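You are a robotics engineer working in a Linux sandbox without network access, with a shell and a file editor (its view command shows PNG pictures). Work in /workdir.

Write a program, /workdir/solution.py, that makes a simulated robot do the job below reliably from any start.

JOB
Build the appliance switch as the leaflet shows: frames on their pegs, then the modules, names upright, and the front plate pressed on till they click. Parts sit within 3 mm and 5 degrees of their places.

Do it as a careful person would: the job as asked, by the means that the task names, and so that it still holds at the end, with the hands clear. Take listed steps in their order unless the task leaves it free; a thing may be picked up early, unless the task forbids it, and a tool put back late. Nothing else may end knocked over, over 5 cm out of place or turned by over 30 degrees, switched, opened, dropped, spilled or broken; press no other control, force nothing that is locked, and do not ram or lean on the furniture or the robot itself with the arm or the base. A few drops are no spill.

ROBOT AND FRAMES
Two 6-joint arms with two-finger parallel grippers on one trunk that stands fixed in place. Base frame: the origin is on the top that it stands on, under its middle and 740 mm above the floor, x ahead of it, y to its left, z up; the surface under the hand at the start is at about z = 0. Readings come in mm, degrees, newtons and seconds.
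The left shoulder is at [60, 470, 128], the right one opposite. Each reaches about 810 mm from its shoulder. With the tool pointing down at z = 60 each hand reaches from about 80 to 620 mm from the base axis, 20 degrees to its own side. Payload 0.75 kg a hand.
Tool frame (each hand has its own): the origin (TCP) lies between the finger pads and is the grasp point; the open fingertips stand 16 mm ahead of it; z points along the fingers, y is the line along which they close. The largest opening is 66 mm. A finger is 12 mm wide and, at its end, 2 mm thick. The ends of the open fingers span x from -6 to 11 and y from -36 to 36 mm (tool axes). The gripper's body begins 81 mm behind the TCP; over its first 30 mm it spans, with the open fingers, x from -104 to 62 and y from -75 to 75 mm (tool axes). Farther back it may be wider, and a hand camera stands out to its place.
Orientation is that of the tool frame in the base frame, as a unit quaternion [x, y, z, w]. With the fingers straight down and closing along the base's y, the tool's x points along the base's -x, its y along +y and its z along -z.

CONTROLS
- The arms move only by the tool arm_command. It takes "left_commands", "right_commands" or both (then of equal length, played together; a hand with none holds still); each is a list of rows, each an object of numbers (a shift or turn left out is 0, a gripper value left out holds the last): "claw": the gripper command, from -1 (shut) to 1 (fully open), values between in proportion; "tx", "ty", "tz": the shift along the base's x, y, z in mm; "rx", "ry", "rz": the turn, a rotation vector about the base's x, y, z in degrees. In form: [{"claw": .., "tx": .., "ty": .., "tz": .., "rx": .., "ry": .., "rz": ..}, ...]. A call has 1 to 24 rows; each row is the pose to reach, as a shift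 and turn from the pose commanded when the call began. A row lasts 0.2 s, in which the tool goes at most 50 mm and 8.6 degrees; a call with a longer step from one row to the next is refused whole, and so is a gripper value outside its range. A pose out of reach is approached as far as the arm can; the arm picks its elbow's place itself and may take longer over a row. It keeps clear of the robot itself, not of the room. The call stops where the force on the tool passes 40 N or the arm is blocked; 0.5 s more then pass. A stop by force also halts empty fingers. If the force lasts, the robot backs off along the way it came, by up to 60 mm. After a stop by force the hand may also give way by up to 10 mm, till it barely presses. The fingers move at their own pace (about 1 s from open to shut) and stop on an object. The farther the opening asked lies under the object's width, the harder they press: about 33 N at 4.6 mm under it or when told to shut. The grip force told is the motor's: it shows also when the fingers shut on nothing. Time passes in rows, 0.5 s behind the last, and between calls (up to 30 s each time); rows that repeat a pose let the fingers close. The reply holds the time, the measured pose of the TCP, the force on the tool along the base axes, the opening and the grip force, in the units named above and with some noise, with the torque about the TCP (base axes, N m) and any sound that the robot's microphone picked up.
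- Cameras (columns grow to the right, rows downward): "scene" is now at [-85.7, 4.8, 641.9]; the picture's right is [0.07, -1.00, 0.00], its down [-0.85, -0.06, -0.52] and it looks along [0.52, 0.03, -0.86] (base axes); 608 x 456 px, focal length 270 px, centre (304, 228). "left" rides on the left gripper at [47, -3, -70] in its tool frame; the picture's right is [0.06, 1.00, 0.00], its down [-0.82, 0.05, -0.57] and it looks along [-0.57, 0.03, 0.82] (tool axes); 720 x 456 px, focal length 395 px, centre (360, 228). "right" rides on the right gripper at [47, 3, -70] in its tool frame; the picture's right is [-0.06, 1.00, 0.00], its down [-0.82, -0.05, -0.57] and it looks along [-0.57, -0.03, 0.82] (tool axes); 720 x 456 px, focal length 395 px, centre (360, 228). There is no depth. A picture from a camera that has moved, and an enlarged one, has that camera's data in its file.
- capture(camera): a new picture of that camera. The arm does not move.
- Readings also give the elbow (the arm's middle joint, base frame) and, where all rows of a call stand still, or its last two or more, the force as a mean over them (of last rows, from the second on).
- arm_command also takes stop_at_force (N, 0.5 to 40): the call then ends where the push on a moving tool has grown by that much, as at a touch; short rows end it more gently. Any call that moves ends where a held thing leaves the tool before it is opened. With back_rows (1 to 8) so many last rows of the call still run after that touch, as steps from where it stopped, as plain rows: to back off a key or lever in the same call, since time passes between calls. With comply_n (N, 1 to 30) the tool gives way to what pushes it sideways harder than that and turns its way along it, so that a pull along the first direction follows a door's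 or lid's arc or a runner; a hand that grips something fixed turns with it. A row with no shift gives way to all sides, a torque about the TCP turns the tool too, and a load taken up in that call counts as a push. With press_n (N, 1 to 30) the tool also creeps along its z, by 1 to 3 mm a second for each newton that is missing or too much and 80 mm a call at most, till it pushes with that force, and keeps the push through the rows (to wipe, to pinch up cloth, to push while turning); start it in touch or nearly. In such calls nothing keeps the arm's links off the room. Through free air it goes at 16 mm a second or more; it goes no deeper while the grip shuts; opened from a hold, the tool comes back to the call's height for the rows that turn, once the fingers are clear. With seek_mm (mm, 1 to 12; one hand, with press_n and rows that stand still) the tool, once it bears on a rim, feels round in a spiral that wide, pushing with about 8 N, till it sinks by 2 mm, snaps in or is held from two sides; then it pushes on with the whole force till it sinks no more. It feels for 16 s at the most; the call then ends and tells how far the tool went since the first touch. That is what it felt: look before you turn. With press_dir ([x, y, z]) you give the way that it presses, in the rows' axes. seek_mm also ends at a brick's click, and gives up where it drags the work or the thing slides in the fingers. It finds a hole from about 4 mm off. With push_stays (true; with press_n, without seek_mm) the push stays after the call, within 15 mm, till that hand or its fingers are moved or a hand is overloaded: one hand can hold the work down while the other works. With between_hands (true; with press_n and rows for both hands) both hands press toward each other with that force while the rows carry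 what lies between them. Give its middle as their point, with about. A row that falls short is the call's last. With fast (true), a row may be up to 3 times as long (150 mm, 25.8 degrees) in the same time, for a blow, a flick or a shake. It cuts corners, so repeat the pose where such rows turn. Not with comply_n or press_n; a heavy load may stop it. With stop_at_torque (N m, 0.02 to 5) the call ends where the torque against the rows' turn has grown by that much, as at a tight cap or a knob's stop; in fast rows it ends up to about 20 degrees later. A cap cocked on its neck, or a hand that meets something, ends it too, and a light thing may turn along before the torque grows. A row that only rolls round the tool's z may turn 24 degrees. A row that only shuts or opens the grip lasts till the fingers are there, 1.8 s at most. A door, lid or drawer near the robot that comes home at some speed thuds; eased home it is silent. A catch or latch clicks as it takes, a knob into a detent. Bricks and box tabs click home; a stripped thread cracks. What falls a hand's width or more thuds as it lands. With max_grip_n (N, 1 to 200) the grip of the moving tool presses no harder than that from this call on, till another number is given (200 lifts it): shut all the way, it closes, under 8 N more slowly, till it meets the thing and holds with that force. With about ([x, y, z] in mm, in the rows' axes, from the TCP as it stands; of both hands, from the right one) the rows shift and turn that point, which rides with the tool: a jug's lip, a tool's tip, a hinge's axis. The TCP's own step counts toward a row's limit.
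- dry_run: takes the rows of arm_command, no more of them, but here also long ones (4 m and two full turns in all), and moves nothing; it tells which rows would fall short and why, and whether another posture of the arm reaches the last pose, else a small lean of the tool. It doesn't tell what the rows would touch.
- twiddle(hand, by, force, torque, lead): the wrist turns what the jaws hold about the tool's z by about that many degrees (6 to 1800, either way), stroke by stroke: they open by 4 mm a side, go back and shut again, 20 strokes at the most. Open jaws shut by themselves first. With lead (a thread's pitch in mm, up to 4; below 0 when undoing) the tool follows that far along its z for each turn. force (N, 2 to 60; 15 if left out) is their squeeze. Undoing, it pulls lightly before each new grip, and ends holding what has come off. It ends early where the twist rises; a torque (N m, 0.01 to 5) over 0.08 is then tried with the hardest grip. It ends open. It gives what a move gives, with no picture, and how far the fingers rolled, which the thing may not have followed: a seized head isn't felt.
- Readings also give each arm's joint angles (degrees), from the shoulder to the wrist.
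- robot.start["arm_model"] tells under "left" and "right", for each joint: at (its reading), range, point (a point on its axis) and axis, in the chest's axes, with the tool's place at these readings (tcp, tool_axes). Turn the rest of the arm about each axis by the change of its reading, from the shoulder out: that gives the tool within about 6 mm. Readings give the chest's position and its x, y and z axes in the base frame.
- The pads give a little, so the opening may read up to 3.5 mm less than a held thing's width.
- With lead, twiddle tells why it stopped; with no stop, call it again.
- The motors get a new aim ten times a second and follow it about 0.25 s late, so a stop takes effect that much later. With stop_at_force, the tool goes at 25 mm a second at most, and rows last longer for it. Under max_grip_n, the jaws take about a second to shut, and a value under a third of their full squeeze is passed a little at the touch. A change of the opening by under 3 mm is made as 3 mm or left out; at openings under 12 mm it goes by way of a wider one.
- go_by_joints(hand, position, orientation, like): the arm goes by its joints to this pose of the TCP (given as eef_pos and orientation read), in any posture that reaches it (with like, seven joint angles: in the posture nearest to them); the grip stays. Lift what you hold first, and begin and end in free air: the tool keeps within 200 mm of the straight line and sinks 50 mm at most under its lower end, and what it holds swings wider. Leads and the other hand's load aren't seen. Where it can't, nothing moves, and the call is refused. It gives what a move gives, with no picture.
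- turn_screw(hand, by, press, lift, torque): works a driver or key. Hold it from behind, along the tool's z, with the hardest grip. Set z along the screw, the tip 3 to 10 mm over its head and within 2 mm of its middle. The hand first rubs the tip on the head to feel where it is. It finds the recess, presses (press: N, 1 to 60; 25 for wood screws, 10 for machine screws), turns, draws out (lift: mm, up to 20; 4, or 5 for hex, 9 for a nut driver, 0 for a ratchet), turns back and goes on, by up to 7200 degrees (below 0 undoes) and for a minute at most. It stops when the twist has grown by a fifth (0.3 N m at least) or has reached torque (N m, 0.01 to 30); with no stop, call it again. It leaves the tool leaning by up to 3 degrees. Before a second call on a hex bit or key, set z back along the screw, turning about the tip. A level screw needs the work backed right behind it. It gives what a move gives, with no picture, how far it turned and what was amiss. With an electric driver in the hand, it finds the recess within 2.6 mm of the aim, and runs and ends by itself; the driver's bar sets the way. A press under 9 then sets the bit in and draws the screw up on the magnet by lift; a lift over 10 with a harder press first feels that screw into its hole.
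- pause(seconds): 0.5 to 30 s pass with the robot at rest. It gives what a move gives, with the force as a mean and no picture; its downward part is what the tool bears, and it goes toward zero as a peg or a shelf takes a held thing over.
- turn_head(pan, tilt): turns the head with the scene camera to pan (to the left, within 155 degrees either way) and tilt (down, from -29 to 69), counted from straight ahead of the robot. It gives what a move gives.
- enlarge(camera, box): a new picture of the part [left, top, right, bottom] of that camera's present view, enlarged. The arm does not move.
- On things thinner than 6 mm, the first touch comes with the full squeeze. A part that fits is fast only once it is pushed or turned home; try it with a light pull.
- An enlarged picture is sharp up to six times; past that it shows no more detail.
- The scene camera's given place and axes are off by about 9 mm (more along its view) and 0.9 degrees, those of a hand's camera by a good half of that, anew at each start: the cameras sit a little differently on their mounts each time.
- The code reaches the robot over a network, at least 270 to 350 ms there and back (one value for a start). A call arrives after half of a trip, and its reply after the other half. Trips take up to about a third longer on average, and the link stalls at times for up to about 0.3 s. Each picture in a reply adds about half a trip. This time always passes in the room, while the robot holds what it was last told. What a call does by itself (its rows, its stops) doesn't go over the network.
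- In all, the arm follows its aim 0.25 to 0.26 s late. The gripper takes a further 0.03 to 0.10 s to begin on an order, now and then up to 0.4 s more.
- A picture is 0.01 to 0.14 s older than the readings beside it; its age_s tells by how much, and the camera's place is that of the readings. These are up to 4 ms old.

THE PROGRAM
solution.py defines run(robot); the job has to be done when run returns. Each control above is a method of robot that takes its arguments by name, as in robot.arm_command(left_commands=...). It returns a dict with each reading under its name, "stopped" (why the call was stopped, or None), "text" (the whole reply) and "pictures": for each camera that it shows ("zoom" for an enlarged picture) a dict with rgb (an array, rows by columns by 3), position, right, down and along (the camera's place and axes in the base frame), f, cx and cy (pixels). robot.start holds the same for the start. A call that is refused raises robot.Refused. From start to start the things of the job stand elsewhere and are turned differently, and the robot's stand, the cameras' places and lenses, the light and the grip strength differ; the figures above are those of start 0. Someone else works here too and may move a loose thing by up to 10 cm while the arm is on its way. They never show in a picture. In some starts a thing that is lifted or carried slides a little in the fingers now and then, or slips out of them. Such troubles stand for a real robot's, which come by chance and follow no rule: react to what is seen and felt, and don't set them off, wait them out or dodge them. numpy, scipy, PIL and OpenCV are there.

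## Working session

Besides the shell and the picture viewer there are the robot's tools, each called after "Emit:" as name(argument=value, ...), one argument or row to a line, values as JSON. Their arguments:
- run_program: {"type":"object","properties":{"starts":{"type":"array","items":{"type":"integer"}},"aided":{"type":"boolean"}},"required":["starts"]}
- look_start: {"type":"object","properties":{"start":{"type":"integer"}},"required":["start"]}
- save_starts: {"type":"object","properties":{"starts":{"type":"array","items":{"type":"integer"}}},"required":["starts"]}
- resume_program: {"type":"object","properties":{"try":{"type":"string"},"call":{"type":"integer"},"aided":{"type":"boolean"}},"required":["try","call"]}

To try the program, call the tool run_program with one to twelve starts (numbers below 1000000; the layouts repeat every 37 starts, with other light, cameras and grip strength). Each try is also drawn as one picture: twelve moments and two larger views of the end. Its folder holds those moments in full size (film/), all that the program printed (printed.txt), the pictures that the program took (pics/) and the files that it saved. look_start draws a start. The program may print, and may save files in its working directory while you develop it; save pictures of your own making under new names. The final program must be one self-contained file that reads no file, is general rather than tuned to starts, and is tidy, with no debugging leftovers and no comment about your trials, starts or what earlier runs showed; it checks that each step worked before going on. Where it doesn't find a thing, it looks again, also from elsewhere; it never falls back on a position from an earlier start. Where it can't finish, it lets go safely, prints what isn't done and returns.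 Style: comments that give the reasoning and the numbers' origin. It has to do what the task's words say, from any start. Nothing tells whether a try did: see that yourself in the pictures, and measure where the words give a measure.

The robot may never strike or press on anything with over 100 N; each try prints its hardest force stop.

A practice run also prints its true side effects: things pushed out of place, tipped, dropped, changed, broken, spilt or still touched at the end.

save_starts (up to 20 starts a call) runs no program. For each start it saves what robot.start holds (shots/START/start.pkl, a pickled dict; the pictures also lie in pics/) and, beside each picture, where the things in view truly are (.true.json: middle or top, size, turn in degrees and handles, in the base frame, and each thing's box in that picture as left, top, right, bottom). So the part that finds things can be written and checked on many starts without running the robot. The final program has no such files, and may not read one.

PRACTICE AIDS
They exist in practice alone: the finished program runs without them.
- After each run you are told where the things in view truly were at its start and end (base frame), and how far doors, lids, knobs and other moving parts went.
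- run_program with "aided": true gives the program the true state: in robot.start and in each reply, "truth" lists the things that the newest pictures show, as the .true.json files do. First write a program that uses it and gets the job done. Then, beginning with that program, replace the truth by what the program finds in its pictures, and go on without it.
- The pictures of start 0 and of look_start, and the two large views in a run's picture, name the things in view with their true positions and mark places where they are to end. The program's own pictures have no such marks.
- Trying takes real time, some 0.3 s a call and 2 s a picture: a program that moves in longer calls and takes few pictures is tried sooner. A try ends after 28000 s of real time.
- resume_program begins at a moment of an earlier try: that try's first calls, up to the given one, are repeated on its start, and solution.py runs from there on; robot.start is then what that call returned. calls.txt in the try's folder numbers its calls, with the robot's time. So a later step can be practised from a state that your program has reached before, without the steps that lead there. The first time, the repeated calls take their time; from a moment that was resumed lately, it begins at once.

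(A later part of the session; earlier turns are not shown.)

```bash
cd /workdir; cat src/d_arm.py src/e_motion.py; cat w/dev.py w/ld.py w/v.py
```

```text
# ---------------------------------------------------------------------------------------------
# The arms' geometry, from robot.start["arm_model"]: shoulder, 306 mm upper arm, 300 mm forearm and
# a wrist whose three axes meet 199.7 mm behind the TCP. The left arm mirrors the right.
# ---------------------------------------------------------------------------------------------

LINKS = np.array([[0, 0, 0], [59.5, 0, 300], [0, 0, 200], [0, 0, 100], [0, 0, 104.7], [0, 0, 95]])
UPPER, CROOK, FORE, HAND_LENGTH = hypot(59.5, 300), atan2(59.5, 300), 300.0, 199.7
DOWN = np.diag([-1.0, 1.0, -1.0])
TIP = np.array([4.0, 0.0, 16.0])    # midway between the fingertips, in the tool's axes


def shoulder(side):
    return np.array([60.0, -470.0 * side, 128.0])


def chain(side, q):
    """The tool's pose, and each joint's axis and a point on it; side is 1 for the right arm."""
    p, R, axes, points = shoulder(side), np.eye(3), [], []
    for value, axis, link in zip(q, (Z * side, Y, Y, Z * side, Y, Z * side), LINKS):
        axes.append(R @ axis)
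        points.append(p)
        R = R @ rot(axis * value)
        p = p + R @ link
    return pose(p, R), np.array(axes), np.array(points)


def joints_for(side, T, nearest=False):
    """The elbow-up joint angles for a tool pose; out of reach, None or else the nearest."""
    x, y, z = (T[:3, 3] - HAND_LENGTH * T[:3, 2] - shoulder(side)).tolist()
    cosine = (x * x + y * y + z * z - UPPER ** 2 - FORE ** 2) / (2 * UPPER * FORE)
    if abs(cosine) > 1 and not nearest:
        return None
    bend = acos(min(max(cosine, -1), 1))
    lift = atan2(hypot(x, y), z) - CROOK - atan2(FORE * sin(bend), UPPER + FORE * cos(bend))
    waist, elbow = atan2(y, x), bend + CROOK
    c, s, C, S = cos(waist), sin(waist), cos(lift + elbow), sin(lift + elbow)
    M = (np.array([[c * C, s * C, -S], [-s, c, 0], [c * S, s * S, C]]) @ T[:3, :3]).tolist()
    return np.degrees([side * waist, lift, elbow, side * atan2(M[1][2], M[0][2]),
                       atan2(hypot(M[0][2], M[1][2]), M[2][2]), side * atan2(M[2][1], -M[2][0])])


def jacobian(side, q, point):
    """How a point of the hand shifts (mm) and the hand turns for a degree of each joint."""
    _, axes, points = chain(side, q)
    return np.vstack([np.radians(np.cross(axes, point - points)).T, axes.T])


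def leverage(side, q):
    """Gravity's pull on each joint, as metres of lever times the share of the mass beyond it."""
    T, axes, points = chain(side, q)
    masses = ((T[:3, 3] - 110 * T[:3, 2], 1.0, 6), (points[3], 0.8, 3), (points[2], 0.7, 2))
    pull = np.zeros(6)
    for place, mass, joints in masses:
        pull[:joints] += mass * (np.cross(place - points, -Z) * axes).sum(1)[:joints] / 1000
    return pull


def attitude(yaw, lean=0.0):
    """Fingers down, turned by yaw; a positive lean swings the camera's view toward straight down."""
    return rot(Z * yaw) @ DOWN @ rot(Y * lean)


def nominal_mount(side):
    """The camera's pose in the tool's axes as the robot tells it."""
    return pose((47.3, 3.0 * side, -69.9), rot(Z * 3.44 * side) @ rot(Y * -35.08) @ rot(Z * 90))


# The hand as balls (x, y, z, radius), measured from side views: the rail, the camera on its stalk,
# the housing opposite and the wrist. The radii hold a margin of about 6 mm.
HAND = np.array([(x, y, -87, 23) for x in (-20, 18) for y in (-62, -31, 0, 31, 62)]
                + [(54, 0, -85, 19), (35, 0, -88, 15), (-50, 0, -125, 24)]
                + [(x, y, z, 27) for x, z in ((-97, -115), (-78, -123)) for y in (-10, 10)]
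                + [(0, 0, z, 44) for z in (-125, -160, -200)], float)


def load_balls(solids):
    """Corners and the edges' middles, as balls without a radius."""
    points = [np.vstack([solid.corners, solid.corners[solid.edges].mean(1)]) for solid in solids]
    return np.pad(np.vstack([np.zeros((0, 3))] + points), ((0, 0), (0, 1)))


def hand_balls(opening, load=()):
    back = np.array([0, 4, 9, 15, 23, 33, 45, 60, 76.0])
    front, rear = 8.87 + 0.21 * back + 0.15 * np.maximum(back - 45, 0), -0.93 - 0.36 * back
    near, far = opening / 2 + 0.1 * back, opening / 2 + 2.07 + np.minimum(0.41 * back, 25)
    balls = [np.c_[x, s * y, 16 - back, back / 20] for s in BOTH for y in (near, far)
             for x in (front, (front + rear) / 2, rear)]
    return np.vstack([HAND, load_balls(load)] + balls)


def clearance(balls, solids):
    """The least gap between balls and any of the solids, 60 mm at the most."""
    gaps = [60.0]
    low, high = balls[:, :3].min(0) - 100, balls[:, :3].max(0) + 100
    for solid in solids:
        if norm(solid.centre - np.clip(solid.centre, low, high)) < solid.radius:
            outside = (solid.normals @ balls[:, :3].T - solid.offsets[:, None]).max(0)
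            gaps.append((outside - balls[:, 3]).min())
    return min(gaps)


# ---------------------------------------------------------------------------------------------
# Moving. Two things stand between a command and the fingertips. Each joint rests anywhere within a
# band of friction round its aim, so every row leads each joint by that band in the way it turns.
# And each joint truly stands some degrees off its reading, which pictures of the box reveal.
# ---------------------------------------------------------------------------------------------

# Measured by stepping each joint to and fro: its spring (N m a degree) and half its band (degrees).
SPRING = np.array([0.76, 4.5, 4.0, 0.5, 0.5, 0.18])
BAND = np.array([0.21, 0.2, 0.38, 0.08, 0.06, 0.22])
BAND_PER_PULL = np.array([0, 0.48, 0, 0, 0, 0])
SAG_PER_PULL = np.array([0, 1.3, 1.2, 0, 0, 0])
SCATTER = 0.13      # degrees by which any move misses its aim, anew each time
# The joints' ranges less a margin; the elbow is kept bent and the wrist off its straight line.
LOWEST = np.array([-100, -98, 24, -110, 14, -170])
HIGHEST = np.array([120, 66, 170, 110, 122, 170])


class Trouble(Exception):
    """A step did not work; the job looks round and goes on from what it sees."""


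class Arm:
    def __init__(self, robot, name):
        self.robot, self.name, self.side = robot, name, 1 if name == "right" else -1
        self.lead = np.zeros(6)             # how far each joint's aim is ahead of it, sag aside
        self.doubt = np.full(6, 0.1)        # the variance of that
        self.error = np.zeros(12)           # joint offsets, then how far each gives to gravity
        self.clicks = 0
        self.take(robot.start)
        self.shots = [(robot.start["pictures"][name], self.q)]
        self.told_mount = inv(self.told) @ self.camera_told(self.shots[0][0])
        self.learn_camera()

    def learn_camera(self):
        """Colour cast and mount from the pictures so far; in their mean only the fingers are sharp."""
        frames = [data["rgb"] for data, _ in self.shots]
        colours = np.array([bench_colour(rgb) for rgb in frames])
        self.bench = np.median(colours / colours[:, 1:2], axis=0) * np.median(colours[:, 1])
        fits = [find_mount(self.side, dict(self.shots[0][0], rgb=rgb), self.opening)
                for rgb in [np.mean(frames, axis=0, dtype=np.float32)] + frames[1:]]
        self.mount = max(fits, key=lambda fit: fit[1])[0]

    @staticmethod
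    def camera_told(data):
        axes = Rotation.from_matrix(np.c_[data["right"], data["down"], data["along"]])
        return pose(data["position"], axes.as_matrix())

    def take(self, reply):
        self.told = pose(reply[self.name + "_eef_pos"],
                         Rotation.from_quat(reply[self.name + "_orientation"]).as_matrix())
        self.q = joints_for(self.side, self.told, True)
        self.opening = reply[self.name + "_opening"]
        self.force = norm(reply[self.name + "_wrist_force"])
        self.clicks += bool(re.search(r"heard:.*(snap|click)", reply.get("text", "")))

    def true_pose(self, q):
        return chain(self.side, q + self.deviation(q))[0]

    def deviation(self, q):
        return self.error[:6] + self.error[6:] * leverage(self.side, q)

    @property
    def T(self):
        """Where the tool truly is."""
        return self.true_pose(self.q)

    def reading_for(self, T):
        q = joints_for(self.side, T, True)
        return q - self.deviation(q - self.error[:6])

    def strain(self, T):
        """Infinite for a pose out of reach; else it grows as elbow and wrist straighten."""
        q = joints_for(self.side, T)
        if q is None or (q - self.error[:6] < LOWEST).any() or (q - self.error[:6] > HIGHEST).any():
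            return np.inf
        return (max(55 - q[2], 0) / 10) ** 2 + (max(35 - q[4], 0) / 10) ** 2 + (q[3] / 50) ** 2

    def balls(self, T, hand):
        """The hand's balls at a pose, and some for the forearm."""
        elbow, wrist = chain(self.side, joints_for(self.side, T, True))[2][[2, 4]]
        forearm = [np.r_[wrist + s * (elbow - wrist), 45] for s in (0.2, 0.4, 0.7, 1)]
        return np.vstack([np.c_[apply(T, hand[:, :3]), hand[:, 3]], forearm])

    def sag(self, q):
        return SAG_PER_PULL * leverage(self.side, q)

    def band(self, q):
        return BAND + BAND_PER_PULL * np.abs(leverage(self.side, q))

    def line(self, A, B, pace):
        """Poses on a straight line; the hand turns as the joints would, so within their ranges."""
        a, b = joints_for(self.side, A, True), joints_for(self.side, B, True)
        turn = np.abs(b - a)[[0, 3, 4, 5]].sum() / 2 + angle(A[:3, 2], B[:3, 2]) / 2
        turn = max(turn, abs(b[5] - a[5]) + abs(b[0] - a[0]))
        rows = int(np.ceil(max(norm((B - A)[:3, 3]) / pace, turn / 7, 0.01)))
        # The first and last rows are half as long, so that a held thing isn't jerked.
        shares = np.r_[np.arange(0.5, rows) / rows, 1] if rows > 1 else [1]
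        return [pose((A + s * (B - A))[:3, 3], chain(self.side, a + s * (b - a))[0][:3, :3])
                for s in shares]

    def play(self, aims):
        """Sends joint aims (readings plus leads) as rows, in as many calls as that takes."""
        origin = chain(self.side, self.q + self.lead - self.sag(self.q))[0]
        poses, last = [], origin
        for aim in aims:
            target = chain(self.side, aim - self.sag(aim))[0]
            step = gap(target, last)
            parts = int(max(norm(step[:3]) / 48, norm(step[3:]) / 8.3)) + 1
            poses += [nudge(last, step * (i + 1) / parts) for i in range(parts)]
            last = target
        for i in range(0, len(poses), 24):
            rows = [dict(zip(("tx", "ty", "tz", "rx", "ry", "rz"), map(float, gap(T, origin))))
                    for T in poses[i:i + 24]]
            origin = poses[i:i + 24][-1]
            reply = self.robot.arm_command(**{self.name + "_commands": rows})
            before = self.q
            self.take(reply)
            TRACE.append((self.name, before, self.lead, np.array(aims), self.q, reply["text"]))  #DEV
            if reply["stopped"]:
                self.lead, self.doubt = self.sag(self.q), np.full(6, 0.3)
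                raise Trouble("the %s arm stopped: %s" % (self.name, reply["stopped"]))
        self.lead = aims[-1] - self.q

    def follow(self, poses, touching=False):
        before, rest, lead, aims = self.q, self.q, np.zeros(6), []
        for T in poses:
            q = self.reading_for(T)
            band, moving = self.band(q), np.abs(q - rest) > 0.04
            lead, rest = np.where(moving, np.sign(q - rest) * band, lead), np.where(moving, q, rest)
            aims.append(rest + lead)
        self.play(aims + aims[-1:] * 2)     # two rows more let the arm settle before it is read
        if not touching:
            # A joint that slid in free air stands at its band's edge. That corrects the estimate,
            # fully after a long move and only in part after a short one, which scatters as much.
            travel = np.abs(self.q - before)
            slid = (travel > 0.2) & (lead != 0)
            self.doubt += (0.02 * travel.max()) ** 2 + 0.03 ** 2
            gain = self.doubt / (self.doubt + SCATTER ** 2)
            self.lead += gain * (np.where(slid, lead, np.clip(self.lead, -band, band)) - self.lead)
            self.doubt *= 1 - gain * slid

    def off(self, T):
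        """How far the hand is from T: mm at the fingertips, with a degree counted as 1 mm."""
        here = self.T
        return max(norm(apply(T, TIP) - apply(here, TIP)), norm(gap(T, here)[3:]))

    def move(self, T, within=6.0, pace=30.0, tries=4, touching=False):
        """Goes straight to T, and again from the readings till it is near enough."""
        for _ in range(tries):
            if self.off(T) < within:
                return True
            self.follow(self.line(self.T, T, pace), touching)
        return self.off(T) < within

    def push(self, force, rest, rows=4):
        """Winds up each joint's spring from the readings `rest` so that the fingertips push with
        just this force (N). A command straight beyond the touch would push sideways as hard."""
        slopes = jacobian(self.side, rest + self.deviation(rest), apply(self.true_pose(rest), TIP))
        lead = np.degrees(slopes[:3].T @ force) / 1000 / SPRING
        lead += np.clip(lead, -self.band(rest), self.band(rest)) / 2
        start = self.q + self.lead
        self.play([start + s * (rest + lead - start)
                   for s in np.minimum(np.arange(1, rows + 3) / rows, 1)])

    def open_to(self, width):
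        rows = [{"claw": float(np.clip(width / 33 - 1, -1, 1))}]
        before = self.q
        reply = self.robot.arm_command(**{self.name + "_commands": rows})
        self.take(reply)
        self.lead = self.lead + before - self.q
        TRACE.append((self.name, before, self.lead, width, self.q, reply["text"]))  #DEV

    def look(self):
        data = self.robot.capture(camera=self.name)["pictures"][self.name]
        self.told = self.camera_told(data) @ inv(self.told_mount)
        self.q = joints_for(self.side, self.told, True)
        self.shots = self.shots[-5:] + [(data, self.q)]
        SHOTS.append(dict(error=self.error, name=self.name, data=data, q=self.q, opening=self.opening, T=self.T @ self.mount, mount=self.mount, bench=self.bench, call=len(TRACE), fits=[]))  #DEV
        return self.picture(data, self.q)

    def picture(self, data, q):
        T = self.true_pose(q)
        return Picture(data, T @ self.mount, self.bench, moved(fingers(self.opening), T))

    def view(self, target, distance, R, up=10.0):
        """The tool's pose from which the camera sees a point `up` degrees above its axis."""
        ray = np.array([0, -np.sin(np.radians(up)), np.cos(np.radians(up))])
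        return pose(target - R @ apply(self.mount, distance * ray), R)


def calibrate(arms, sightings, box):
    """Fits the joints' errors so that all sightings (arm, readings, match, camera) show one box."""
    sigma = np.r_[1.5, 1, 1, 3, 3, 3, 0, 0.7, 0.7, 3, 3, 0]
    noise = np.diag([0.8, 0.8, 0.5, 0.25, 0.25, 0.2]) ** 2

    def misfit(x):
        for arm, error in zip(arms, x[3:].reshape(-1, 12)):
            arm.error = error * sigma
        T = pose((x[0], x[1], BOX_TOP), rot(Z * x[2]))
        off = [np.linalg.solve(np.linalg.cholesky(match.spread + noise),
                               gap(arm.true_pose(q) @ arm.mount @ inv(camera) @ match.T, T))
               for arm, q, match, camera in sightings]
        return np.r_[np.arcsinh(np.ravel(off) / 2) * 2, x[3:]]
    x = least_squares(misfit, np.r_[box[:2, 3], heading(box[:3, 0]), np.zeros(24)]).x
    worst = np.abs(misfit(x)[:-24]).max()
    return pose((x[0], x[1], BOX_TOP), rot(Z * x[2])), worst


import pickle
np.set_printoptions(precision=1,suppress=True,linewidth=200,legacy='1.25')
TRACE=[];SHOTS=[];IDS=[];LOG=[]
def dump(**k):
    shots=[dict(s,data=dict(s['data'],rgb=cv2.imencode('.jpg',s['data']['rgb'],[1,95,cv2.IMWRITE_JPEG_SAMPLING_FACTOR,cv2.IMWRITE_JPEG_SAMPLING_FACTOR_444])[1])) for s in SHOTS]
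    for s in shots: s['fits']=[(t,[vars(x) for x in sh],T,sc) for t,sh,T,sc in s.get('fits',[])]
    pickle.dump(dict(trace=TRACE,shots=shots,**k),open('log.pkl','wb'))
    open('log.txt','w').write('\n'.join(LOG)+'\n')
def note(tag,shape,m):
    if SHOTS: SHOTS[-1]['fits'].append((tag,list(shape),m.T,m.score))
def say(*a): LOG.append(' '.join(map(str,a))+('  #%d'%(len(SHOTS)-1) if str(a[0]).startswith('   ') else ''))
_print=print
def print(*a): say('!!',*a); _print(*a)
def status(a,tag,ref):
    t=TRACE[-1][-1].split('\n'); f=[l for l in t if l.startswith(a.name+'_wrist_force')]
    g=gap(a.T,ref); g[:3]=apply(a.T,TIP)-apply(ref,TIP)
    LOG.append('     %s %s F%s o%s c%d %s'%(tag,g,f[-1].split(':')[1],a.opening,len(TRACE),[l for l in t if l.startswith('heard')] or ''))
import glob,pickle,sys,time,json
for f in sorted(glob.glob('/workdir/src/[a-y]_*.py')): exec(compile(open(f).read(),f,'exec'))
np.set_printoptions(precision=2,suppress=True,linewidth=200)
SIDE=dict(left=-1,right=1)
def overlay(pic,items,k=1,text=''):
    im=cv2.resize(np.clip(pic.rgb[...,::-1],0,255).astype('u1'),None,fx=k,fy=k,interpolation=cv2.INTER_CUBIC)
    for it in items:
        o=Outline(pic,it[0],it[1],it[2] if len(it)>2 else (),3)
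        for u in o.pixels: cv2.circle(im,tuple(np.round(((u+.5)*k-.5)*8).astype(int)),6,(255,0,255),-1,cv2.LINE_AA,3)
    cv2.putText(im,text,(4,im.shape[0]-8),0,0.6,(0,255,255),2)
    return im
def sheet(ims,nc,fn,w=None):
    ims=list(ims)
    while len(ims)%nc: ims.append(ims[0]*0)
    im=np.vstack([np.hstack(ims[i:i+nc]) for i in range(0,len(ims),nc)])
    if w: im=cv2.resize(im,(w,im.shape[0]*w//im.shape[1]),interpolation=cv2.INTER_AREA)
    cv2.imwrite(fn,im)
def readpose(r,h): return pose(r[h+'_eef_pos'],Rotation.from_quat(r[h+'_orientation']).as_matrix())
TRACE=[];SHOTS=[]
def load(run):
    L=pickle.load(open(sorted(glob.glob(f'/workdir/runs/{run}*/log.pkl'),key=len)[0],'rb'))
    for s in L['shots']: s['data']['rgb']=cv2.imdecode(s['data']['rgb'],1)
    return L
def unsolid(d):
    s=Solid.__new__(Solid); s.__dict__.update(d); return s
def shotpic(s):
    T=s['T']; return Picture(s['data'],T,s['bench'],moved(fingers(s['opening']),T@inv(s['mount'])))
def note(*a): pass
def say(*a): print(*a)
IDS=[]
def truth(s):
    out={}
    for f in glob.glob(f'/workdir/shots/{s%37}/pics/*.true.json'):
        for t in json.load(open(f))['things']: out[t['name'],tuple(t['centre'])]=t
    return list(out.values())
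def middle(shape,T):
    c=np.vstack([s.corners for s in shape]); return apply(T,(c.min(0)+c.max(0))/2)
exec(open('/workdir/w/ld.py').read())
# usage: v.py run shots [zoom]  -> w/a.png with the logged fits drawn in
L=load(sys.argv[1]+'/' if 0 else sys.argv[1]); ims=[]
COL=[(255,0,255),(0,255,255),(255,255,0),(0,0,255)]
for i in eval(sys.argv[2]):
    s=L['shots'][i]; p=shotpic(s); im=np.clip(p.rgb[...,::-1],0,255).astype('u1').copy(); txt='%d'%i
    for c,(tag,sh,T,sc) in zip(COL,s['fits'] if len(sys.argv)<4 else []):
        sh=[unsolid(d) for d in sh]; o=Outline(p,sh,T,(),4); txt+=' %s %.2f'%(tag,sc)
        for u in o.pixels: cv2.circle(im,tuple(np.round(u*8).astype(int)),6,c,-1,cv2.LINE_AA,3)
        if tag=='held': p.blockers+=moved(sh,T)
    cv2.putText(im,txt,(4,im.shape[0]-8),0,0.6,(0,255,255),2); ims.append(im)
sheet(ims,2,'/workdir/w/a.png')
```

```bash
cd /workdir; cat src/f_scene.py src/g_plan.py
```

```text
# ---------------------------------------------------------------------------------------------
# The scene: where the box, the leaflet and the parts are, and ways round them.
# ---------------------------------------------------------------------------------------------

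# The head's mast and the two arms' feet, as the scene camera shows them.
ROBOT = ([stud(-10, 0, 52, 0, 70, "black"), block(-40, 0, 65, 30, 70, 700, "black")]
         + [stud(60, 470 * side, r, 0, z, "black") for side in BOTH for r, z in ((112, 22), (62, 150))])
TABLE = [block(300, 0, 900, 900, -50, 0, "bench")]

# Bench points (x, y) to look at and the hand's lean for each. A view shows a strip 600 mm wide and
# 130 mm deep in front of the fingers, and the hand stays short of and above the leaflet.
SURVEY = [(x, y, lean) for y in (-250, 130, 420)
          for x, lean in ((110, 10), (230, 10), (350, 0), (470, -15))]
# Each further survey looks from elsewhere: its views are shifted (mm) and turned (degrees).
ELSEWHERE = ((0, 0, 0), (-50, -110, 12), (25, 90, -12))
# For each family: the turns of its plan view to try, how many places, and its half sizes.
HUNTS = {"plate": (np.arange(0, 90, 7.5), 3, (70, 70, 15)),
         "frame": (np.arange(0, 180, 10), 6, (66, 26, 10)),
         "module": ([0], 24, (25, 25, 25))}
SURE = 0.62     # true parts show over 0.7 of their outline, look-alikes under 0.6


class Part:
    """A loose part at pose T. Its kind is "module" as long as its face hasn't been seen."""

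    def __init__(self, kind, T):
        self.kind, self.T = kind, T
        self.family = kind if kind in ("frame", "plate") else "module"
        self.failed = []        # the holds that went wrong with it where it lies
        self.moves = 0          # how often it has been set down again

    @property
    def solids(self):
        return moved(SHAPES[self.kind], self.T)

    @property
    def upright(self):
        return angle(self.T[:3, 2], Z) < 30

    def covers(self, point):
        """Whether a point lies over the part, so that a second match there is an echo of it."""
        return (np.abs(apply(inv(self.T), point))[:2] < HUNTS[self.family][2][:2]).all() and (
            norm(point - self.T[:3, 3]) < 20 or self.family != "module")


class Slot:
    """A part's place in the box's axes. `local` follows the part within its play."""

    def __init__(self, name, kind, place, frame=None):
        self.name, self.kind, self.frame = name, kind, frame
        self.nominal = self.local = pose(place)
        self.filled = self.home = False
        self.tried = []         # the holds with which it has been pressed

    @property
    def solids(self):
        return moved(SHAPES[self.kind], self.local) if self.filled else []


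def leaflet_steps():
    """The frames, the switches in the far row, the fuses in the near row, then the plate."""
    far, near = Slot("far frame", "frame", Y * ROW), Slot("near frame", "frame", -Y * ROW)
    windows = [(PITCH * (i - 1.5), 0, FRAME_TOP) for i in range(4)]
    return ([far, near]
            + [Slot(kind + " switch", kind, Y * ROW + at, far) for kind, at in zip(SWITCHES, windows)]
            + [Slot("fuse %d" % (i + 1), "fuse", at - Y * ROW, near) for i, at in enumerate(windows)]
            + [Slot("front plate", "plate", (0, 0, 0))])


class Scene:
    def __init__(self, robot):
        self.arms = self.left, self.right = Arm(robot, "left"), Arm(robot, "right")
        self.slots = leaflet_steps()
        self.box, self.leaflet, self.bare = None, None, None
        self.loose = []

    def assembly(self, but=None):
        """The box and what is on it, in the box's axes."""
        return BOX + [solid for slot in self.slots if slot is not but for solid in slot.solids]

    def fixed(self):
        return ROBOT + ([] if self.leaflet is None else moved(LEAFLET, self.leaflet))

    def things(self, but=None):
        """All that the fingers must not touch, the bench aside."""
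        solids = self.fixed() + ([] if self.box is None else moved(self.assembly(), self.box))
        return solids + [solid for part in self.loose if part is not but for solid in part.solids]

    def travel(self, arm, T, load=(), within=4.0, opening=None):
        """Goes to T by the lowest way that is clear; `load` is a held shape in the tool's axes."""
        if opening is not None and abs(arm.opening - opening) > 2:
            arm.open_to(opening)
        hand, solids, A = hand_balls(arm.opening, load), self.things() + TABLE, arm.T
        ends = [(P[:3, 3], clearance(arm.balls(P, hand), solids) - 2) for P in (A, T)]

        def raised(P, height, pull):
            out = (P[:3, 3] - shoulder(arm.side)) * (1, 1, 0)
            return shifted(P, Z * (height - P[2, 3]) - unit(out) * np.clip(norm(out) - 250, 0, pull))

        def lack(way):
            # The hand trails by up to 10 mm; near its ends a way can be no clearer than they are.
            worst = 0
            for P in (P for a, b in zip([A] + way, way) for P in arm.line(a, b, 20)):
                need = min([18] + [room + 0.3 * norm(P[:3, 3] - end) for end, room in ends])
                worst = max(worst, need - clearance(arm.balls(P, hand), solids),
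                            10 * (joints_for(arm.side, P) is None))
                if worst >= least:
                    break
            return worst

        best, least = [T], np.inf
        ways = [[T]] + [[raised(P, max(A[2, 3], T[2, 3]) + rise, pull) for P in (A, T)] + [T]
                        for rise in (0, 25, 55, 100, 160) for pull in (0, 70, 150)]
        for way in ways:
            if lack(way) < least:
                best, least = way, lack(way)
            if least == 0:
                break
        if least > 0: say("  travel lacks", round(least, 1))  #DEV
        if least > 14:
            raise Trouble("there is no clear way for the %s arm" % arm.name)
        for P in best[:-1]:
            arm.move(P, 8, tries=1)
        if not arm.move(T, within) and arm.off(T) > 8:
            raise Trouble("the %s arm does not get there" % arm.name)

    def park(self, arm):
        T = pose((230, -430 * arm.side, 230), attitude(0))
        if arm.off(T) > 20:
            self.travel(arm, T, within=10)

    def use(self, arm):
        """Gets the other arm out of the way."""
        self.park(self.left if arm is self.right else self.right)
        return arm

    def look_at(self, arm, target, distance, R, up=10.0):
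        self.travel(self.use(arm), arm.view(target, distance, R, up), within=6, opening=66)
        return arm.look()

    @staticmethod
    def sight_box(picture):
        T = shifted(propose([picture], "box", np.arange(-130, -49, 8), [])[0][1], Z * BOX_TOP)
        guesses = [T @ pose(R=rot(Z * turn)) for turn in (-6, 0, 6)]
        match = search(picture, BOX, guesses, 20, belief((20, 20, 15, 5, 5, 5)))
        note("box", BOX, match)  #DEV
        return match if match.score > 0.55 and match.points > 150 else None

    def find_box(self):
        """Finds the box, then looks at it from several sides to learn each arm's errors."""
        for x, y in ((280, 20), (200, 100), (360, 100), (200, -80), (360, -80)):
            match = self.sight_box(self.look_at(self.left, (x, y, 0), 330, attitude(0), 15))
            if match:
                break
        else:
            raise Trouble("the box was not found")
        centre, sightings = match.T, []
        for arm in self.arms:
            seen = []
            for distance, yaw, lean in ((230, 10, -5), (200, 70, -15), (220, 130, -12),
                                        (260, 40, 0), (230, 100, -5), (200, -10, -10)):
                R = attitude(yaw * arm.side, lean)
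                if arm.strain(arm.view(centre[:3, 3], distance, R)) == np.inf:
                    continue
                picture = self.look_at(arm, centre[:3, 3], distance, R)
                match = self.sight_box(picture)
                if match:
                    seen.append((arm, arm.q, match, picture.T))
                if len(seen) == 3:
                    break
            if not seen:
                raise Trouble("the %s camera does not make out the box" % arm.name)
            arm.learn_camera()
            sightings += seen
        self.box, worst = calibrate(self.arms, sightings, centre)
        say("box", self.box[:3, 3], heading(self.box[:3, 0]), "n", len(sightings), "worst", worst, self.left.error, self.right.error)  #DEV

    def survey(self, turn=0):
        """Looks over the whole bench and lists the loose parts anew."""
        dx, dy, yaw = ELSEWHERE[turn % len(ELSEWHERE)]
        pictures = []
        for x, y, lean in SURVEY:
            arm = self.right if y < 0 else self.left
            view = (x + dx, y + dy, 0), 320 / np.cos(np.radians(15 - lean)), attitude(yaw, lean), 20
            if arm.strain(arm.view(*view)) < np.inf:
                pictures.append(self.look_at(arm, *view))
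        self.detect(pictures)

    def detect(self, pictures):
        self.loose = []
        if self.leaflet is None:
            score, place = propose(pictures, "leaflet", np.arange(-130, -49, 2), self.things())[0]
            say("leaflet", score, place[:2, 3], heading(place[:3, 0]))  #DEV
            if score < 0.6:
                raise Trouble("the leaflet was not found")
            self.leaflet = place
        for family, (yaws, count, size) in HUNTS.items():
            things, found = self.things(), []
            for score, place in propose(pictures, family, yaws, things, count):
                corners = apply(place, np.mgrid[-1:2, -1:2, 1:2].reshape(3, -1).T * size)
                views = sorted(pictures, reverse=True, key=lambda picture: (
                    picture.shows(corners).mean() + 0.5 * unit(picture.eye - place[:3, 3])[2]))
                # A likely place gets a second chance in the next best picture.
                for picture in views[:int(score > 0.4) + int(score > 0.6)]:
                    kind, match = recognise(picture, family, place, things)
                    if match.score > SURE and match.points > 25:
                        found.append((match.score, Part(kind, match.T)))
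                        break
            for score, part in sorted(found, key=lambda entry: -entry[0]):
                if not any(other.covers(part.T[:3, 3]) for other in self.loose):
                    self.loose.append(part)
                    say("  found", part.kind, part.T[:3, 3], round(heading(part.T[:3, 0])), round(angle(part.T[:3, 2], Z)), round(score, 2))  #DEV
        # Bench that shows bare, or is covered by no more than a part, is a place to set things down.
        like = birds_eye(pictures, [mask(picture, []) for picture in pictures], "bench", 0)[0]
        for part in self.loose:
            like[np.linalg.norm(GRID - part.T[:2, 3], axis=-1) < 45] = part.family == "module"
        self.bare = cv2.distanceTransform(np.uint8(cv2.blur(like, (3, 3)) > 0.4), cv2.DIST_L2, 3) * CELL


# ---------------------------------------------------------------------------------------------
# Choosing how to hold a part. The hand leans to reach far places and to keep off the leaflet. A
# part that lies on its side, or that no one hold gets to its slot, is first set down elsewhere.
# ---------------------------------------------------------------------------------------------

# The fingers' turn from the part's y; the point (x, z) on it that they aim at, and how far past
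# that their tips go; its width there; the openings to come with and to leave with; the leans.
Grip = namedtuple("Grip", "turn x z past width wide loose leans")
STEEP, ROUND = range(-48, 49, 6), range(-180, 180, 6)
# These leave the fingertips just clear of what the part is fitted on. The first is the best.
FITTING = {"frame": [Grip(0, x, 1.8, 0, 52, 66, 56, STEEP) for x in (0, -24, 24)],
           "plate": [Grip(0, 0, 9.5, 0, 24.8, 50, 29.5, STEEP)],
           "module": [Grip(0, 0, 4.5, 0, 34, 48, 42, STEEP)]}
# On the bench a module is held deeper, by its flange's ends; where those are hemmed in, by its
# sides, its head or its body.
SHIFTING = dict(FITTING, module=[Grip(0, 0, 1.5, 5, 45, 58, 55, ROUND),
                                 Grip(90, 0, 4, 6, 24.2, 40, 36, ROUND), FITTING["module"][0],
                                 Grip(0, 0, -12, 1, 36, 46, 44, range(84, 277, 6))])
SHUT = Grip(0, 0, PLATE_TOP, 0, 0, 50, 0, range(-36, 37, 6))    # for pressing on the plate
BACK = pose((0, 0, -45))    # from here the hand's camera sees the whole of what it is about to take
HOPELESS = 60.0             # a cost from which a way of doing something is ruled out


class Hold:
    """One way to hold a part; `tool` is the tool's pose in the part's axes."""

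    def __init__(self, arm, grip, flip, lean):
        self.arm, self.grip, self.flip, self.lean = arm, grip, flip, lean
        R = attitude(grip.turn + flip, lean)
        # Leaning lowers a corner of each fingertip, so in a shallow grip the tips go up by as much.
        rise = 0 if grip.past else 7 * abs(np.sin(np.radians(lean)))
        self.tool = pose((grip.x, 0, grip.z + rise) - R @ (TIP - Z * grip.past), R)

    def resembles(self, other):
        return ((self.arm, self.grip, self.flip) == (other.arm, other.grip, other.flip)
                and abs(self.lean - other.lean) < 12)

    def slant(self, T):
        """A price on leaning with the part at T; past 50 degrees the hand would meet the bench."""
        slant = np.degrees(acos(min(max(-T[2, :3] @ self.tool[:3, 2], -1), 1)))
        return (slant / 28) ** 2 if slant < 50 else np.inf

    def strain(self, T):
        """The arm's strain with the part at T and on the way there, with the price on leaning."""
        if self.slant(T) == np.inf:
            return np.inf
        tool = T @ self.tool
        return max(self.arm.strain(tool), self.arm.strain(tool @ BACK) / 2) + self.slant(T)

    def cramp(self, T, things, support):
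        """A price on a lack of room. The fingertips are meant to come close to `support`."""
        hand, rooms = hand_balls(self.grip.wide), []
        for tool in (T @ self.tool, T @ self.tool @ BACK):
            balls = self.arm.balls(tool, hand)
            rooms += [clearance(balls, things), clearance(balls[balls[:, 3] > 1.5], support)]
        return (max(12 - min(rooms), 0) / 4) ** 2 + max(2 - min(rooms), 0) * 10


def all_holds(arms, grips):
    """(cost, hold) for every hold; the later a grip is listed, the more it costs."""
    return [(2 * min(i, 2), Hold(arm, grip, flip, lean)) for i, grip in enumerate(grips)
            for arm in arms for flip in (0, 180) for lean in grip.leans]


def cost_of(option):
    return option[0]


def cheapest(options, extra, count=1):
    """The best of (cost, ...) options once a slow extra cost, never negative, is added."""
    best = []
    for option in sorted(options, key=cost_of):
        if option[0] >= (best[-1][0] if len(best) == count else HOPELESS):
            break
        best = sorted(best + [(option[0] + extra(*option[1:]),) + option[1:]], key=cost_of)[:count]
    return [option for option in best if option[0] < HOPELESS]


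class Planner(Scene):
    def pick_cost(self, hold, part, things):
        again = sum(hold.resembles(other) for other in part.failed)
        return 4 * again + hold.cramp(part.T, things, TABLE)

    def fitting_holds(self, slot, grips):
        """Holds for a part in a slot, as (cost, hold, the part's pose). Only a switch has a top
        and a bottom end; the other parts are the same after half a turn."""
        things, support = self.fixed(), moved(self.assembly(), self.box)
        goals = [self.box @ slot.nominal @ pose(R=rot(Z * turn))
                 for turn in ((0,) if slot.kind in SWITCHES else (0, 180))]
        options = [(cost + 2 * hold.strain(goal), hold, goal)
                   for cost, hold in all_holds(self.arms, grips) for goal in goals]
        return cheapest(options, lambda hold, goal: hold.cramp(goal, things, support), 100)

    def plan_fitting(self, part, slot):
        """(cost, hold, goal) for taking a part straight to its slot, or None."""
        things = self.things(part)
        options = [(cost + hold.strain(part.T) + angle(goal[:3, 0], part.T[:3, 0]) / 90, hold, goal)
                   for cost, hold, goal in self.fitting_holds(slot, FITTING[part.family])]
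        best = cheapest(options, lambda hold, goal: self.pick_cost(hold, part, things))
        return best[0] if best and part.upright else None

    def plan_shifting(self, part, slot, hold=None):
        """(cost, hold, place) for standing a part where it can well be taken to its slot from.

        A module that can't be stood up from where it lies is first laid where it can.
        """
        things, holds = self.things(part), all_holds(self.arms, SHIFTING[part.family])
        picks = [(0, hold)] if hold else cheapest(
            [(cost + hold.strain(part.T), hold) for cost, hold in holds],
            lambda hold: self.pick_cost(hold, part, things), 60)
        fitting = [option[:2] for option in self.fitting_holds(slot, FITTING[part.family])
                   if angle(option[2][:3, 0], self.box[:3, 0]) < 90]
        plans = self.places(part, np.eye(3), picks, fitting, things)
        if part.family == "module" and not (plans and plans[0][0] < 18):
            for rest in (RESTS[1][0], RESTS[1][0].T):
                raising = [(8 + cost + hold.slant(pose()), hold) for cost, hold in holds]
                plans += self.places(part, rest, picks, raising, things)
        return min(plans, key=cost_of)[:3] if plans else None

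    def places(self, part, rest, firsts, seconds, things):
        """The best place, if any, to rest a part with one of the first holds, so that one of the
        second can take it from there."""
        firsts, seconds = (sorted(holds, key=lambda option: option[0] + option[1].slant(pose(R=rest)))[:8]
                           for holds in (firsts, seconds))
        shape = SHAPES[part.kind]
        free = (self.bare > (32 if part.family == "module" else 80)) & (np.abs(GRID[..., 0] - 260) < 180)
        ways = [(norm(spot - part.T[:2, 3]) + norm(spot - self.box[:2, 3]) / 2, spot)
                for spot in GRID[::9, ::9][free[::9, ::9]]]
        options = []
        for yaw in range(0, 360, 30):
            turned = resting(shape, rot(Z * yaw) @ rest, np.zeros(3))
            for way, spot in sorted(ways, key=cost_of)[:70]:
                place = shifted(turned, (*spot, 0))
                first, second = (min([(cost + hold.strain(place), hold) for cost, hold in holds],
                                     key=cost_of, default=(np.inf, None)) for holds in (firsts, seconds))
                options.append((first[0] + second[0] + way / 300, first[1], place, second[1]))

        def cramp(first, place, second):
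            room = clearance(load_balls(moved(shape, place)), things)
            return (max(25 - room, 0) / 3) ** 2 + sum(hold.cramp(place, things, TABLE)
                                                      for hold in (first, second))
        return cheapest(options, cramp)
```

```bash
cd /workdir; cat src/h_job.py
```

```text
# ---------------------------------------------------------------------------------------------
# The job. Each pass of the main loop does one thing for the first slot that isn't done, and any
# trouble leads back to that loop with empty hands.
# ---------------------------------------------------------------------------------------------

# How far above its seat a part first meets something: a frame its pegs, a module the frame, and
# the fingers that hold the plate the modules' heads.
ENTRY = {"frame": 7.8, "module": BODY, "plate": 11.5}
# Aims (mm) for further tries at a place, in case the pictures are a little off.
DITHER = [(0, 0), (0, 0), (1.1, 0), (-1.1, 0), (0, 1.1), (0, -1.1)]
HARDEST = 36.0      # N; the robot stops and backs off at 40


def height(arm, T):
    """How far the fingertips are above where tool pose T has them."""
    return (apply(arm.T, TIP) - apply(T, TIP))[2]


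def lower(arm, T, floor):
    """Goes down toward T in 4 mm steps, which press with under 10 N, to a height or a standstill."""
    stalls = 0
    while height(arm, T) > floor and stalls < 2:
        before = height(arm, T)
        arm.follow(arm.line(arm.T, shifted(T, Z * (before - 4)), 2), touching=True)
        stalls = stalls + 1 if height(arm, T) > before - 1 else 0
        status(arm, "down", T)  #DEV
    return height(arm, T)


def press(arm, T, hardest, floor=-np.inf):
    """Pushes straight down, harder each time that nothing gives, and tells whether it clicked."""
    clicks, force = arm.clicks, 8.0
    while arm.clicks == clicks and force <= hardest and height(arm, T) > floor:
        before = height(arm, T)
        arm.push(-force * Z, arm.reading_for(shifted(T, Z * before)))
        status(arm, "%d N" % force, T)  #DEV
        if arm.force > hardest - 1 and hardest > 20:
            break
        force += 4 * (height(arm, T) > before - 2)
    return arm.clicks > clicks


class Job(Planner):
    def __init__(self, robot):
        super().__init__(robot)
        self.hold = None        # the hold in use
        self.part = None        # the part in the fingers, if any
        self.held = None        # that part's pose in the tool's axes
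        self.surveys = 0

    @property
    def load(self):
        return moved(SHAPES[self.part.kind], self.held)

    def look_at_held(self):
        """Sees how the part sits in the fingers now; it may slide along them and tip between them."""
        arm, shape = self.hold.arm, SHAPES[self.part.kind]
        picture, T, things = arm.look(), arm.T, self.things()
        prior = belief((4, 1.5, 4, 2, 8, 3), T[:3, :3])
        match = refine(picture, shape, T @ self.held, prior, things)
        if match.score < 0.65:
            guesses = [T @ pose(TIP + Z * slide, rot(Y * tip)) @ pose(-TIP) @ self.held
                       for slide in (0, 4) for tip in (-12, 0, 12)]
            match = max(match, search(picture, shape, guesses, 6, prior, things),
                        key=lambda match: match.score)
        note("held", shape, match)  #DEV
        say("   held", round(match.score, 2), gap(inv(T) @ match.T, self.held))  #DEV
        if match.score < 0.4:
            raise Trouble("the %s is not seen in the fingers" % self.part.kind)
        self.held = inv(T) @ match.T
        picture.blockers += moved(shape, match.T)
        return picture

    def sight_assembly(self, picture, slot, last=None):
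        """The box's pose as this picture has it, and as it would be judging by the slot's row alone:
        a frame has 0.9 mm of play on its pegs, as much as a module may miss its window by."""
        shape = self.assembly(slot)
        if last is None:
            match = search(picture, shape, [self.box], 9, belief((4, 4, 3, 0.7, 0.7, 0.7)))
        else:
            match = refine(picture, shape, last, belief((1.5, 1.5, 1, 0.4, 0.4, 0.4)))
        note("box", shape, match)  #DEV
        say("   box", round(match.score, 2), match.points, gap(match.T, self.box))  #DEV
        if match.score < 0.3:
            if last is None:
                raise Trouble("the box is not seen from over the %s's place" % slot.name)
            match.T = last
        if slot.frame is None:
            return match.T, match.T
        row = [solid for other in self.slots if slot.frame in (other, other.frame)
               and other is not slot for solid in other.solids]
        fine = refine(picture, row, match.T, belief((0.7, 0.7, 0.3, 0.2, 0.2, 0.5)),
                      moved(BOX, match.T), reaches=(4, 3, 2.5, 2))
        note("row", row, fine)  #DEV
        say("   row", round(fine.score, 2), fine.points, gap(fine.T, match.T))  #DEV
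        return match.T, fine.T

    def close_on(self, T):
        """Brings the open fingers along their own line to tool pose T, and shuts them."""
        arm, grip = self.hold.arm, self.hold.grip
        arm.move(T @ pose((0, 0, -16)), 1.5, 15, tries=3)
        arm.move(T, 1.0, 5, tries=3, touching=True)
        status(arm, "at grasp", T)  #DEV
        if arm.off(T) > 3.5:
            raise Trouble("the fingers do not get round the part")
        arm.open_to(0)
        status(arm, "shut", T)  #DEV
        if not self.gripping():
            raise Trouble("the fingers shut to %.0f mm, not %.0f" % (arm.opening, grip.width))

    def gripping(self):
        return -4.5 < self.hold.arm.opening - self.hold.grip.width < 2

    def let_go(self):
        """Takes the load off, opens a little and draws the fingers back along their own line."""
        arm = self.hold.arm
        self.part = None
        arm.push(0 * Z, arm.q)
        T = arm.T
        if arm.opening > 5:
            arm.open_to(max(arm.opening, self.hold.grip.loose))
        arm.move(T @ pose((0, 0, -14)), 4, 5, tries=1, touching=True)
        arm.move(T @ BACK, 8, tries=1)

    def take(self, hold, part):
        """Picks a part up, unless a close look shows that it isn't as planned for."""
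        arm, shape = self.use(hold.arm), SHAPES[part.kind]
        part.failed.append(hold)
        self.travel(arm, part.T @ hold.tool @ BACK, opening=hold.grip.wide)
        picture, things = arm.look(), self.things(part)
        match = search(picture, shape, [part.T], 16, belief((8, 8, 4, 2, 2, 5)), things)
        note("part", shape, match)  #DEV
        change = gap(match.T, part.T)
        say("   part", round(match.score, 2), match.points, change)  #DEV
        if match.score < 0.55:
            self.loose = []
            raise Trouble("the %s is no longer where it was" % part.kind)
        planned = part.kind, self.pick_cost(hold, part, things)
        # Most of the change is the arm's own error hereabouts, which the neighbours share.
        for other in self.loose:
            if norm((other.T - match.T)[:3, 3]) < 110 and norm(change[:3]) < 15:
                other.T = shifted(other.T, change[:3])
        part.T = match.T
        if part.family == "module" and part.upright:
            kind, T = identify(picture, part.T)
            if kind == "module":
                if part.kind == "module":
                    raise Trouble("a module's face is not made out")
            elif kind != part.kind or angle(T[:3, 0], part.T[:3, 0]) > 90:
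                part.kind, part.T, part.failed = kind, T, []
                say("   it is", kind)  #DEV
                return False
        if norm(change[3:]) > 12 or self.pick_cost(hold, part, self.things(part)) > planned[1] + 5:
            part.failed.pop()
            return False
        self.hold, T = hold, part.T @ hold.tool
        self.close_on(T)
        self.loose.remove(part)
        self.part, self.held = part, inv(hold.tool)
        arm.move(shifted(T, Z * 10), 4, 5, tries=1, touching=True)
        arm.move(shifted(T, Z * 28), 6, 12, tries=1)
        self.look_at_held()
        return True

    def set_down(self, place):
        arm, part = self.hold.arm, self.part
        self.travel(arm, shifted(place @ inv(self.held), Z * 25), self.load)
        self.look_at_held()
        T = place @ inv(self.held)
        arm.move(shifted(T, Z * 9), 2, 8, tries=2)
        if lower(arm, T, -12) > 9:
            arm.move(shifted(T, Z * 30), 6, 8, tries=1, touching=True)
            self.bare[np.linalg.norm(GRID - place[:2, 3], axis=-1) < 60] = 0
            raise Trouble("something lies where the %s was to be set down" % part.kind)
        part.T, part.failed, part.moves = arm.T @ self.held, [], part.moves + 1
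        self.loose.append(part)
        self.let_go()

    def insert(self, slot, goal):
        """Lines the held part up over its slot by pictures, and lowers it; where it meets a rim
        it is lifted and lined up again."""
        arm, part, entry = self.hold.arm, self.part, ENTRY[self.part.family]
        local = inv(self.box) @ goal
        self.travel(arm, shifted(goal @ inv(self.held), Z * (entry + 28)), self.load, 2)
        box, row = self.sight_assembly(self.look_at_held(), slot)
        for aside in DITHER:
            arm.move(shifted(row @ local @ inv(self.held), Z * (entry + 4)), 1.2, 8, tries=3)
            box, row = self.sight_assembly(self.look_at_held(), slot, box)
            T = row @ pose((*aside, 0)) @ local @ inv(self.held)
            arm.move(shifted(T, Z * (entry + 2)), 0.6, 3, tries=6)
            status(arm, "aligned", T)  #DEV
            if part.family == "plate":
                break
            floor = entry - 5 if part.family == "module" else 1.5
            if lower(arm, T, floor) > floor:
                press(arm, T, 12, floor)
            if height(arm, T) < floor + 1:
                break
            arm.follow([shifted(T, Z * (entry + 4))], touching=True)
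        else:
            raise Trouble("the %s does not go in" % slot.name)
        slot.filled, self.part = True, None
        if part.family == "module":
            slot.home = press(arm, T, HARDEST) and height(arm, T) < 3
        self.let_go()
        self.inspect(arm, slot, box)

    def inspect(self, arm, slot, box=None):
        """Measures how a slot's part sits. One that is off its place counts as loose again."""
        picture, shape = arm.look(), SHAPES[slot.kind]
        box, row = self.sight_assembly(picture, slot, box)
        lifts = (0,) if slot.home else {"frame": (0, 8), "plate": (0, 4, 9)}.get(slot.kind, (0, 7, 14))
        match = search(picture, shape, [shifted(row @ slot.nominal, Z * lift) for lift in lifts], 6,
                       belief((3, 3, 4, 3, 3, 3)), moved(self.assembly(slot), box))
        note("placed", shape, match)  #DEV
        off = gap(inv(row) @ match.T, slot.nominal)
        say("   placed", round(match.score, 2), match.points, off, slot.home)  #DEV
        in_line = match.score > 0.4 and norm(off[:2]) < 2.5 and norm(off[3:]) < 4
        if slot.kind == "frame":
            slot.home = in_line and off[2] < 2 and norm(off[3:]) < 2.5
        if slot.home:
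            slot.local = slot.nominal
        elif slot.kind != "frame" and (in_line or slot.frame is not None):
            slot.local = inv(row) @ match.T if match.score > 0.4 else shifted(slot.nominal, Z * 8)
        else:
            slot.filled, slot.local = False, slot.nominal
            self.loose.append(Part(slot.kind, match.T))
            raise Trouble("the %s does not sit right" % slot.name)
        return row

    def push_home(self, slot):
        """Presses a part that is in its slot: the plate with shut fingers on its middle bar, a
        module by the ends of its head, so that its rocker isn't touched."""
        grip = SHUT if slot.kind == "plate" else FITTING["module"][0]
        holds = self.fitting_holds(slot, [grip])
        if not holds:
            raise Trouble("no arm reaches the %s" % slot.name)
        _, hold, goal = min(holds, key=lambda option: option[0] + 4 * sum(
            option[1].resembles(other) for other in slot.tried))
        slot.tried.append(hold)
        arm, tool = self.use(hold.arm), inv(self.box @ slot.nominal) @ goal @ hold.tool
        self.travel(arm, self.box @ slot.local @ tool @ BACK, opening=grip.wide, within=2)
        row = self.inspect(arm, slot)
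        self.hold, T = hold, row @ slot.nominal @ tool
        if slot.kind == "plate":
            arm.open_to(0)
            arm.move(shifted(T, Z * (slot.local[2, 3] + 6)), 1.2, 8)
            lower(arm, T, -3)
        else:
            self.close_on(row @ slot.local @ tool)
        slot.home = press(arm, T, 52 if slot.kind == "plate" else HARDEST) and height(arm, T) < 3
        self.let_go()
        arm.open_to(grip.wide)
        self.inspect(arm, slot)

    def advance(self, slot):
        """Does the next thing for a slot."""
        if slot.filled:
            return self.push_home(slot)
        parts = [part for part in self.loose if part.kind == slot.kind]
        if slot.frame is not None and not parts:
            parts = [part for part in self.loose if part.kind == "module"]
        if not parts:
            self.surveys += 1
            return self.survey(self.surveys - 1)
        part = min(parts, key=lambda part: (len(part.failed), not part.upright,
                                            norm((part.T - self.box)[:2, 3])))
        direct = self.plan_fitting(part, slot)
        shift = None if direct and direct[0] < 5 else self.plan_shifting(part, slot)
        say(slot.name, ":", part.kind, part.T[:3, 3], "direct", direct and (round(direct[0], 1), direct[1].arm.name, direct[1].flip, direct[1].lean), "shift", shift and (round(shift[0], 1), shift[1].arm.name, shift[1].grip.width, shift[1].flip, shift[1].lean, shift[2][:2, 3], round(heading(shift[2][:3, 0]))), "call", len(TRACE), "shot", len(SHOTS))  #DEV
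        if direct and (not shift or direct[0] < shift[0] + 3 + 3 * part.moves):
            if self.take(direct[1], part):
                self.insert(slot, direct[2])
        elif not shift:
            self.loose = []
            raise Trouble("no hold was found for the %s" % part.kind)
        elif self.take(shift[1], part):
            self.set_down(shift[2])

    def recover(self, slot):
        """Empties the hand: what it still holds is set down, and what it has lost is looked for."""
        if self.part is not None:
            self.hold.arm.open_to(0)
            if self.gripping():
                plan = self.plan_shifting(self.part, slot, self.hold)
                if plan is None:
                    raise Trouble("there is no place to set the %s down" % self.part.kind)
                return self.set_down(plan[2])
            self.loose = []
        if self.hold is not None:
            self.let_go()

    def build(self):
        self.find_box()
        for slot in self.slots:
            for _ in range(12):
                try:
                    if self.hold is not None:
                        self.recover(slot)
                        self.hold = None
                    self.advance(slot)
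                    self.hold = None
                except Trouble as trouble:
                    print("%s: %s" % (slot.name, trouble))
                if slot.home:
                    break
            else:
                return


def run(robot):
    job = Job(robot)
    try:
        job.build()
        for arm in job.arms:
            job.park(arm)
    except Trouble as trouble:
        print(trouble)
    finally: dump(box=job.box, leaflet=job.leaflet)  #DEV
    missing = [slot.name for slot in job.slots if not slot.home]
    print("Not done: " + ", ".join(missing) if missing else "The switch is built.")
```

```bash
cd /workdir; ls runs | tail -12; python3 w/v.py 015_start35 "[88,89,100,101]"; grep -n "" runs/015_start35/log.txt | tail -45
```

```text
013_start28
013_start30
013_start34
013_start4
013_start5
013_start9
014_start0
014_start1
015_start1
015_start12
015_start2
015_start35
309:     down [-0.6  1.3 19.3  0.3 -0.   0.2] F [0.0, 2.7, 3.8] o32.8 c477 
310:     down [ 0.2  1.5 16.8  0.6 -0.1 -0.1] F [-0.3, 1.6, 3.6] o32.8 c478 
311:     8 N [ 0.1  1.5 15.9  0.5 -0.2  0.1] F [1.3, 4.3, 5.3] o32.8 c479 
312:     12 N [-0.5  1.5 14.7  0.4 -0.1  0.1] F [1.2, 5.4, 8.6] o32.8 c480 
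313:     16 N [-0.4  1.7 10.6  0.1  0.   0.1] F [2.3, 5.5, 7.5] o32.8 c481 
314:     16 N [-0.1  1.7  8.2  0.1  0.   0. ] F [2.7, 7.7, 11.6] o32.8 c482 
315:     16 N [-0.2  1.6  7.8  0.2 -0.1 -0.1] F [2.2, 7.0, 15.8] o32.8 c483 
316:     20 N [-0.3  1.5  7.4  0.2 -0.1  0. ] F [1.8, 4.6, 14.4] o32.8 c484 
317:     24 N [-0.3  1.7  3.1  0.2 -0.   0.1] F [3.3, 11.0, 15.0] o32.8 c485 
318:     24 N [-0.3  1.5  1.3  0.3 -0.1  0. ] F [4.2, 9.9, 19.6] o32.8 c486 ['heard: snap']
319:   box 0.71 1359 [ 0.2 -0.6  0.2  0.6 -0.5 -0.1]  #88
320:   row 0.7 392 [-0.1  0.1  0.2 -0.1 -0.   0.1]  #88
321:   placed 0.87 170 [-0.2 -0.2  1.3  0.   1.1 -0. ] True  #88
322:front plate : plate [317.4 363.6   1.4] direct (0.6, 'left', 0, 6) shift None call 490 shot 89
323:   part 0.48 433 [ 2.2 -1.   0.1 -0.3 -0.1 -0.1]  #89
324:!! front plate: the plate is no longer where it was
325:  found plate [316.5 363.3   1.6] 136 0 0.74
326:  found frame [ 399.7 -206.     5.1] 90 6 0.69
327:front plate : plate [316.5 363.3   1.6] direct (0.7, 'left', 0, 6) shift None call 512 shot 101
328:   part 0.46 427 [ 3.  -0.5 -0.3  0.1 -0.  -0. ]  #101
329:!! front plate: the plate is no longer where it was
330:  found plate [314.9 362.7   1.5] 136 0 0.73
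331:  found frame [407.   82.4   3.8] 88 1 0.79
332:  found frame [450.2 120.7   2.6] -1 2 0.66
333:  found module [ 383.8 -247.2   21.3] -1 4 0.63
334:front plate : plate [314.9 362.7   1.5] direct (0.6, 'left', 0, 6) shift None call 530 shot 114
335:   part 0.48 429 [ 4.6  0.1 -0.1 -0.1 -0.2 -0.1]  #114
336:!! front plate: the plate is no longer where it was
337:  found plate [317.8 363.5   1.1] 136 0 0.76
338:  found module [391.2 123.2  21.7] -1 6 0.66
339:front plate : plate [317.8 363.5   1.1] direct (0.6, 'left', 0, 6) shift None call 549 shot 127
340:   part 0.43 429 [ 1.7 -0.8  0.3 -0.3 -0.1 -0.1]  #127
341:!! front plate: the plate is no longer where it was
342:  found plate [316.6 363.3   1.6] 136 0 0.74
343:front plate : plate [316.6 363.3   1.6] direct (0.7, 'left', 0, 6) shift None call 568 shot 139
344:   part 0.47 430 [ 2.9 -0.6 -0.2  0.1  0.  -0. ]  #139
345:!! front plate: the plate is no longer where it was
346:  found plate [315.1 362.8   1.5] 136 0 0.73
347:  found frame [407.2  82.9   3.9] 89 0 0.81
348:  found frame [450.5 120.9   2. ] -1 2 0.64
349:front plate : plate [315.1 362.8   1.5] direct (0.6, 'left', 0, 6) shift None call 586 shot 152
350:   part 0.43 429 [ 4.5 -0.1  0.2 -0.1 -0.2 -0.1]  #152
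351:!! front plate: the plate is no longer where it was
352:  found plate [317.6 363.7   1.2] 136 0 0.76
353:  found module [391.4 123.5  21.5] -1 7 0.66
```

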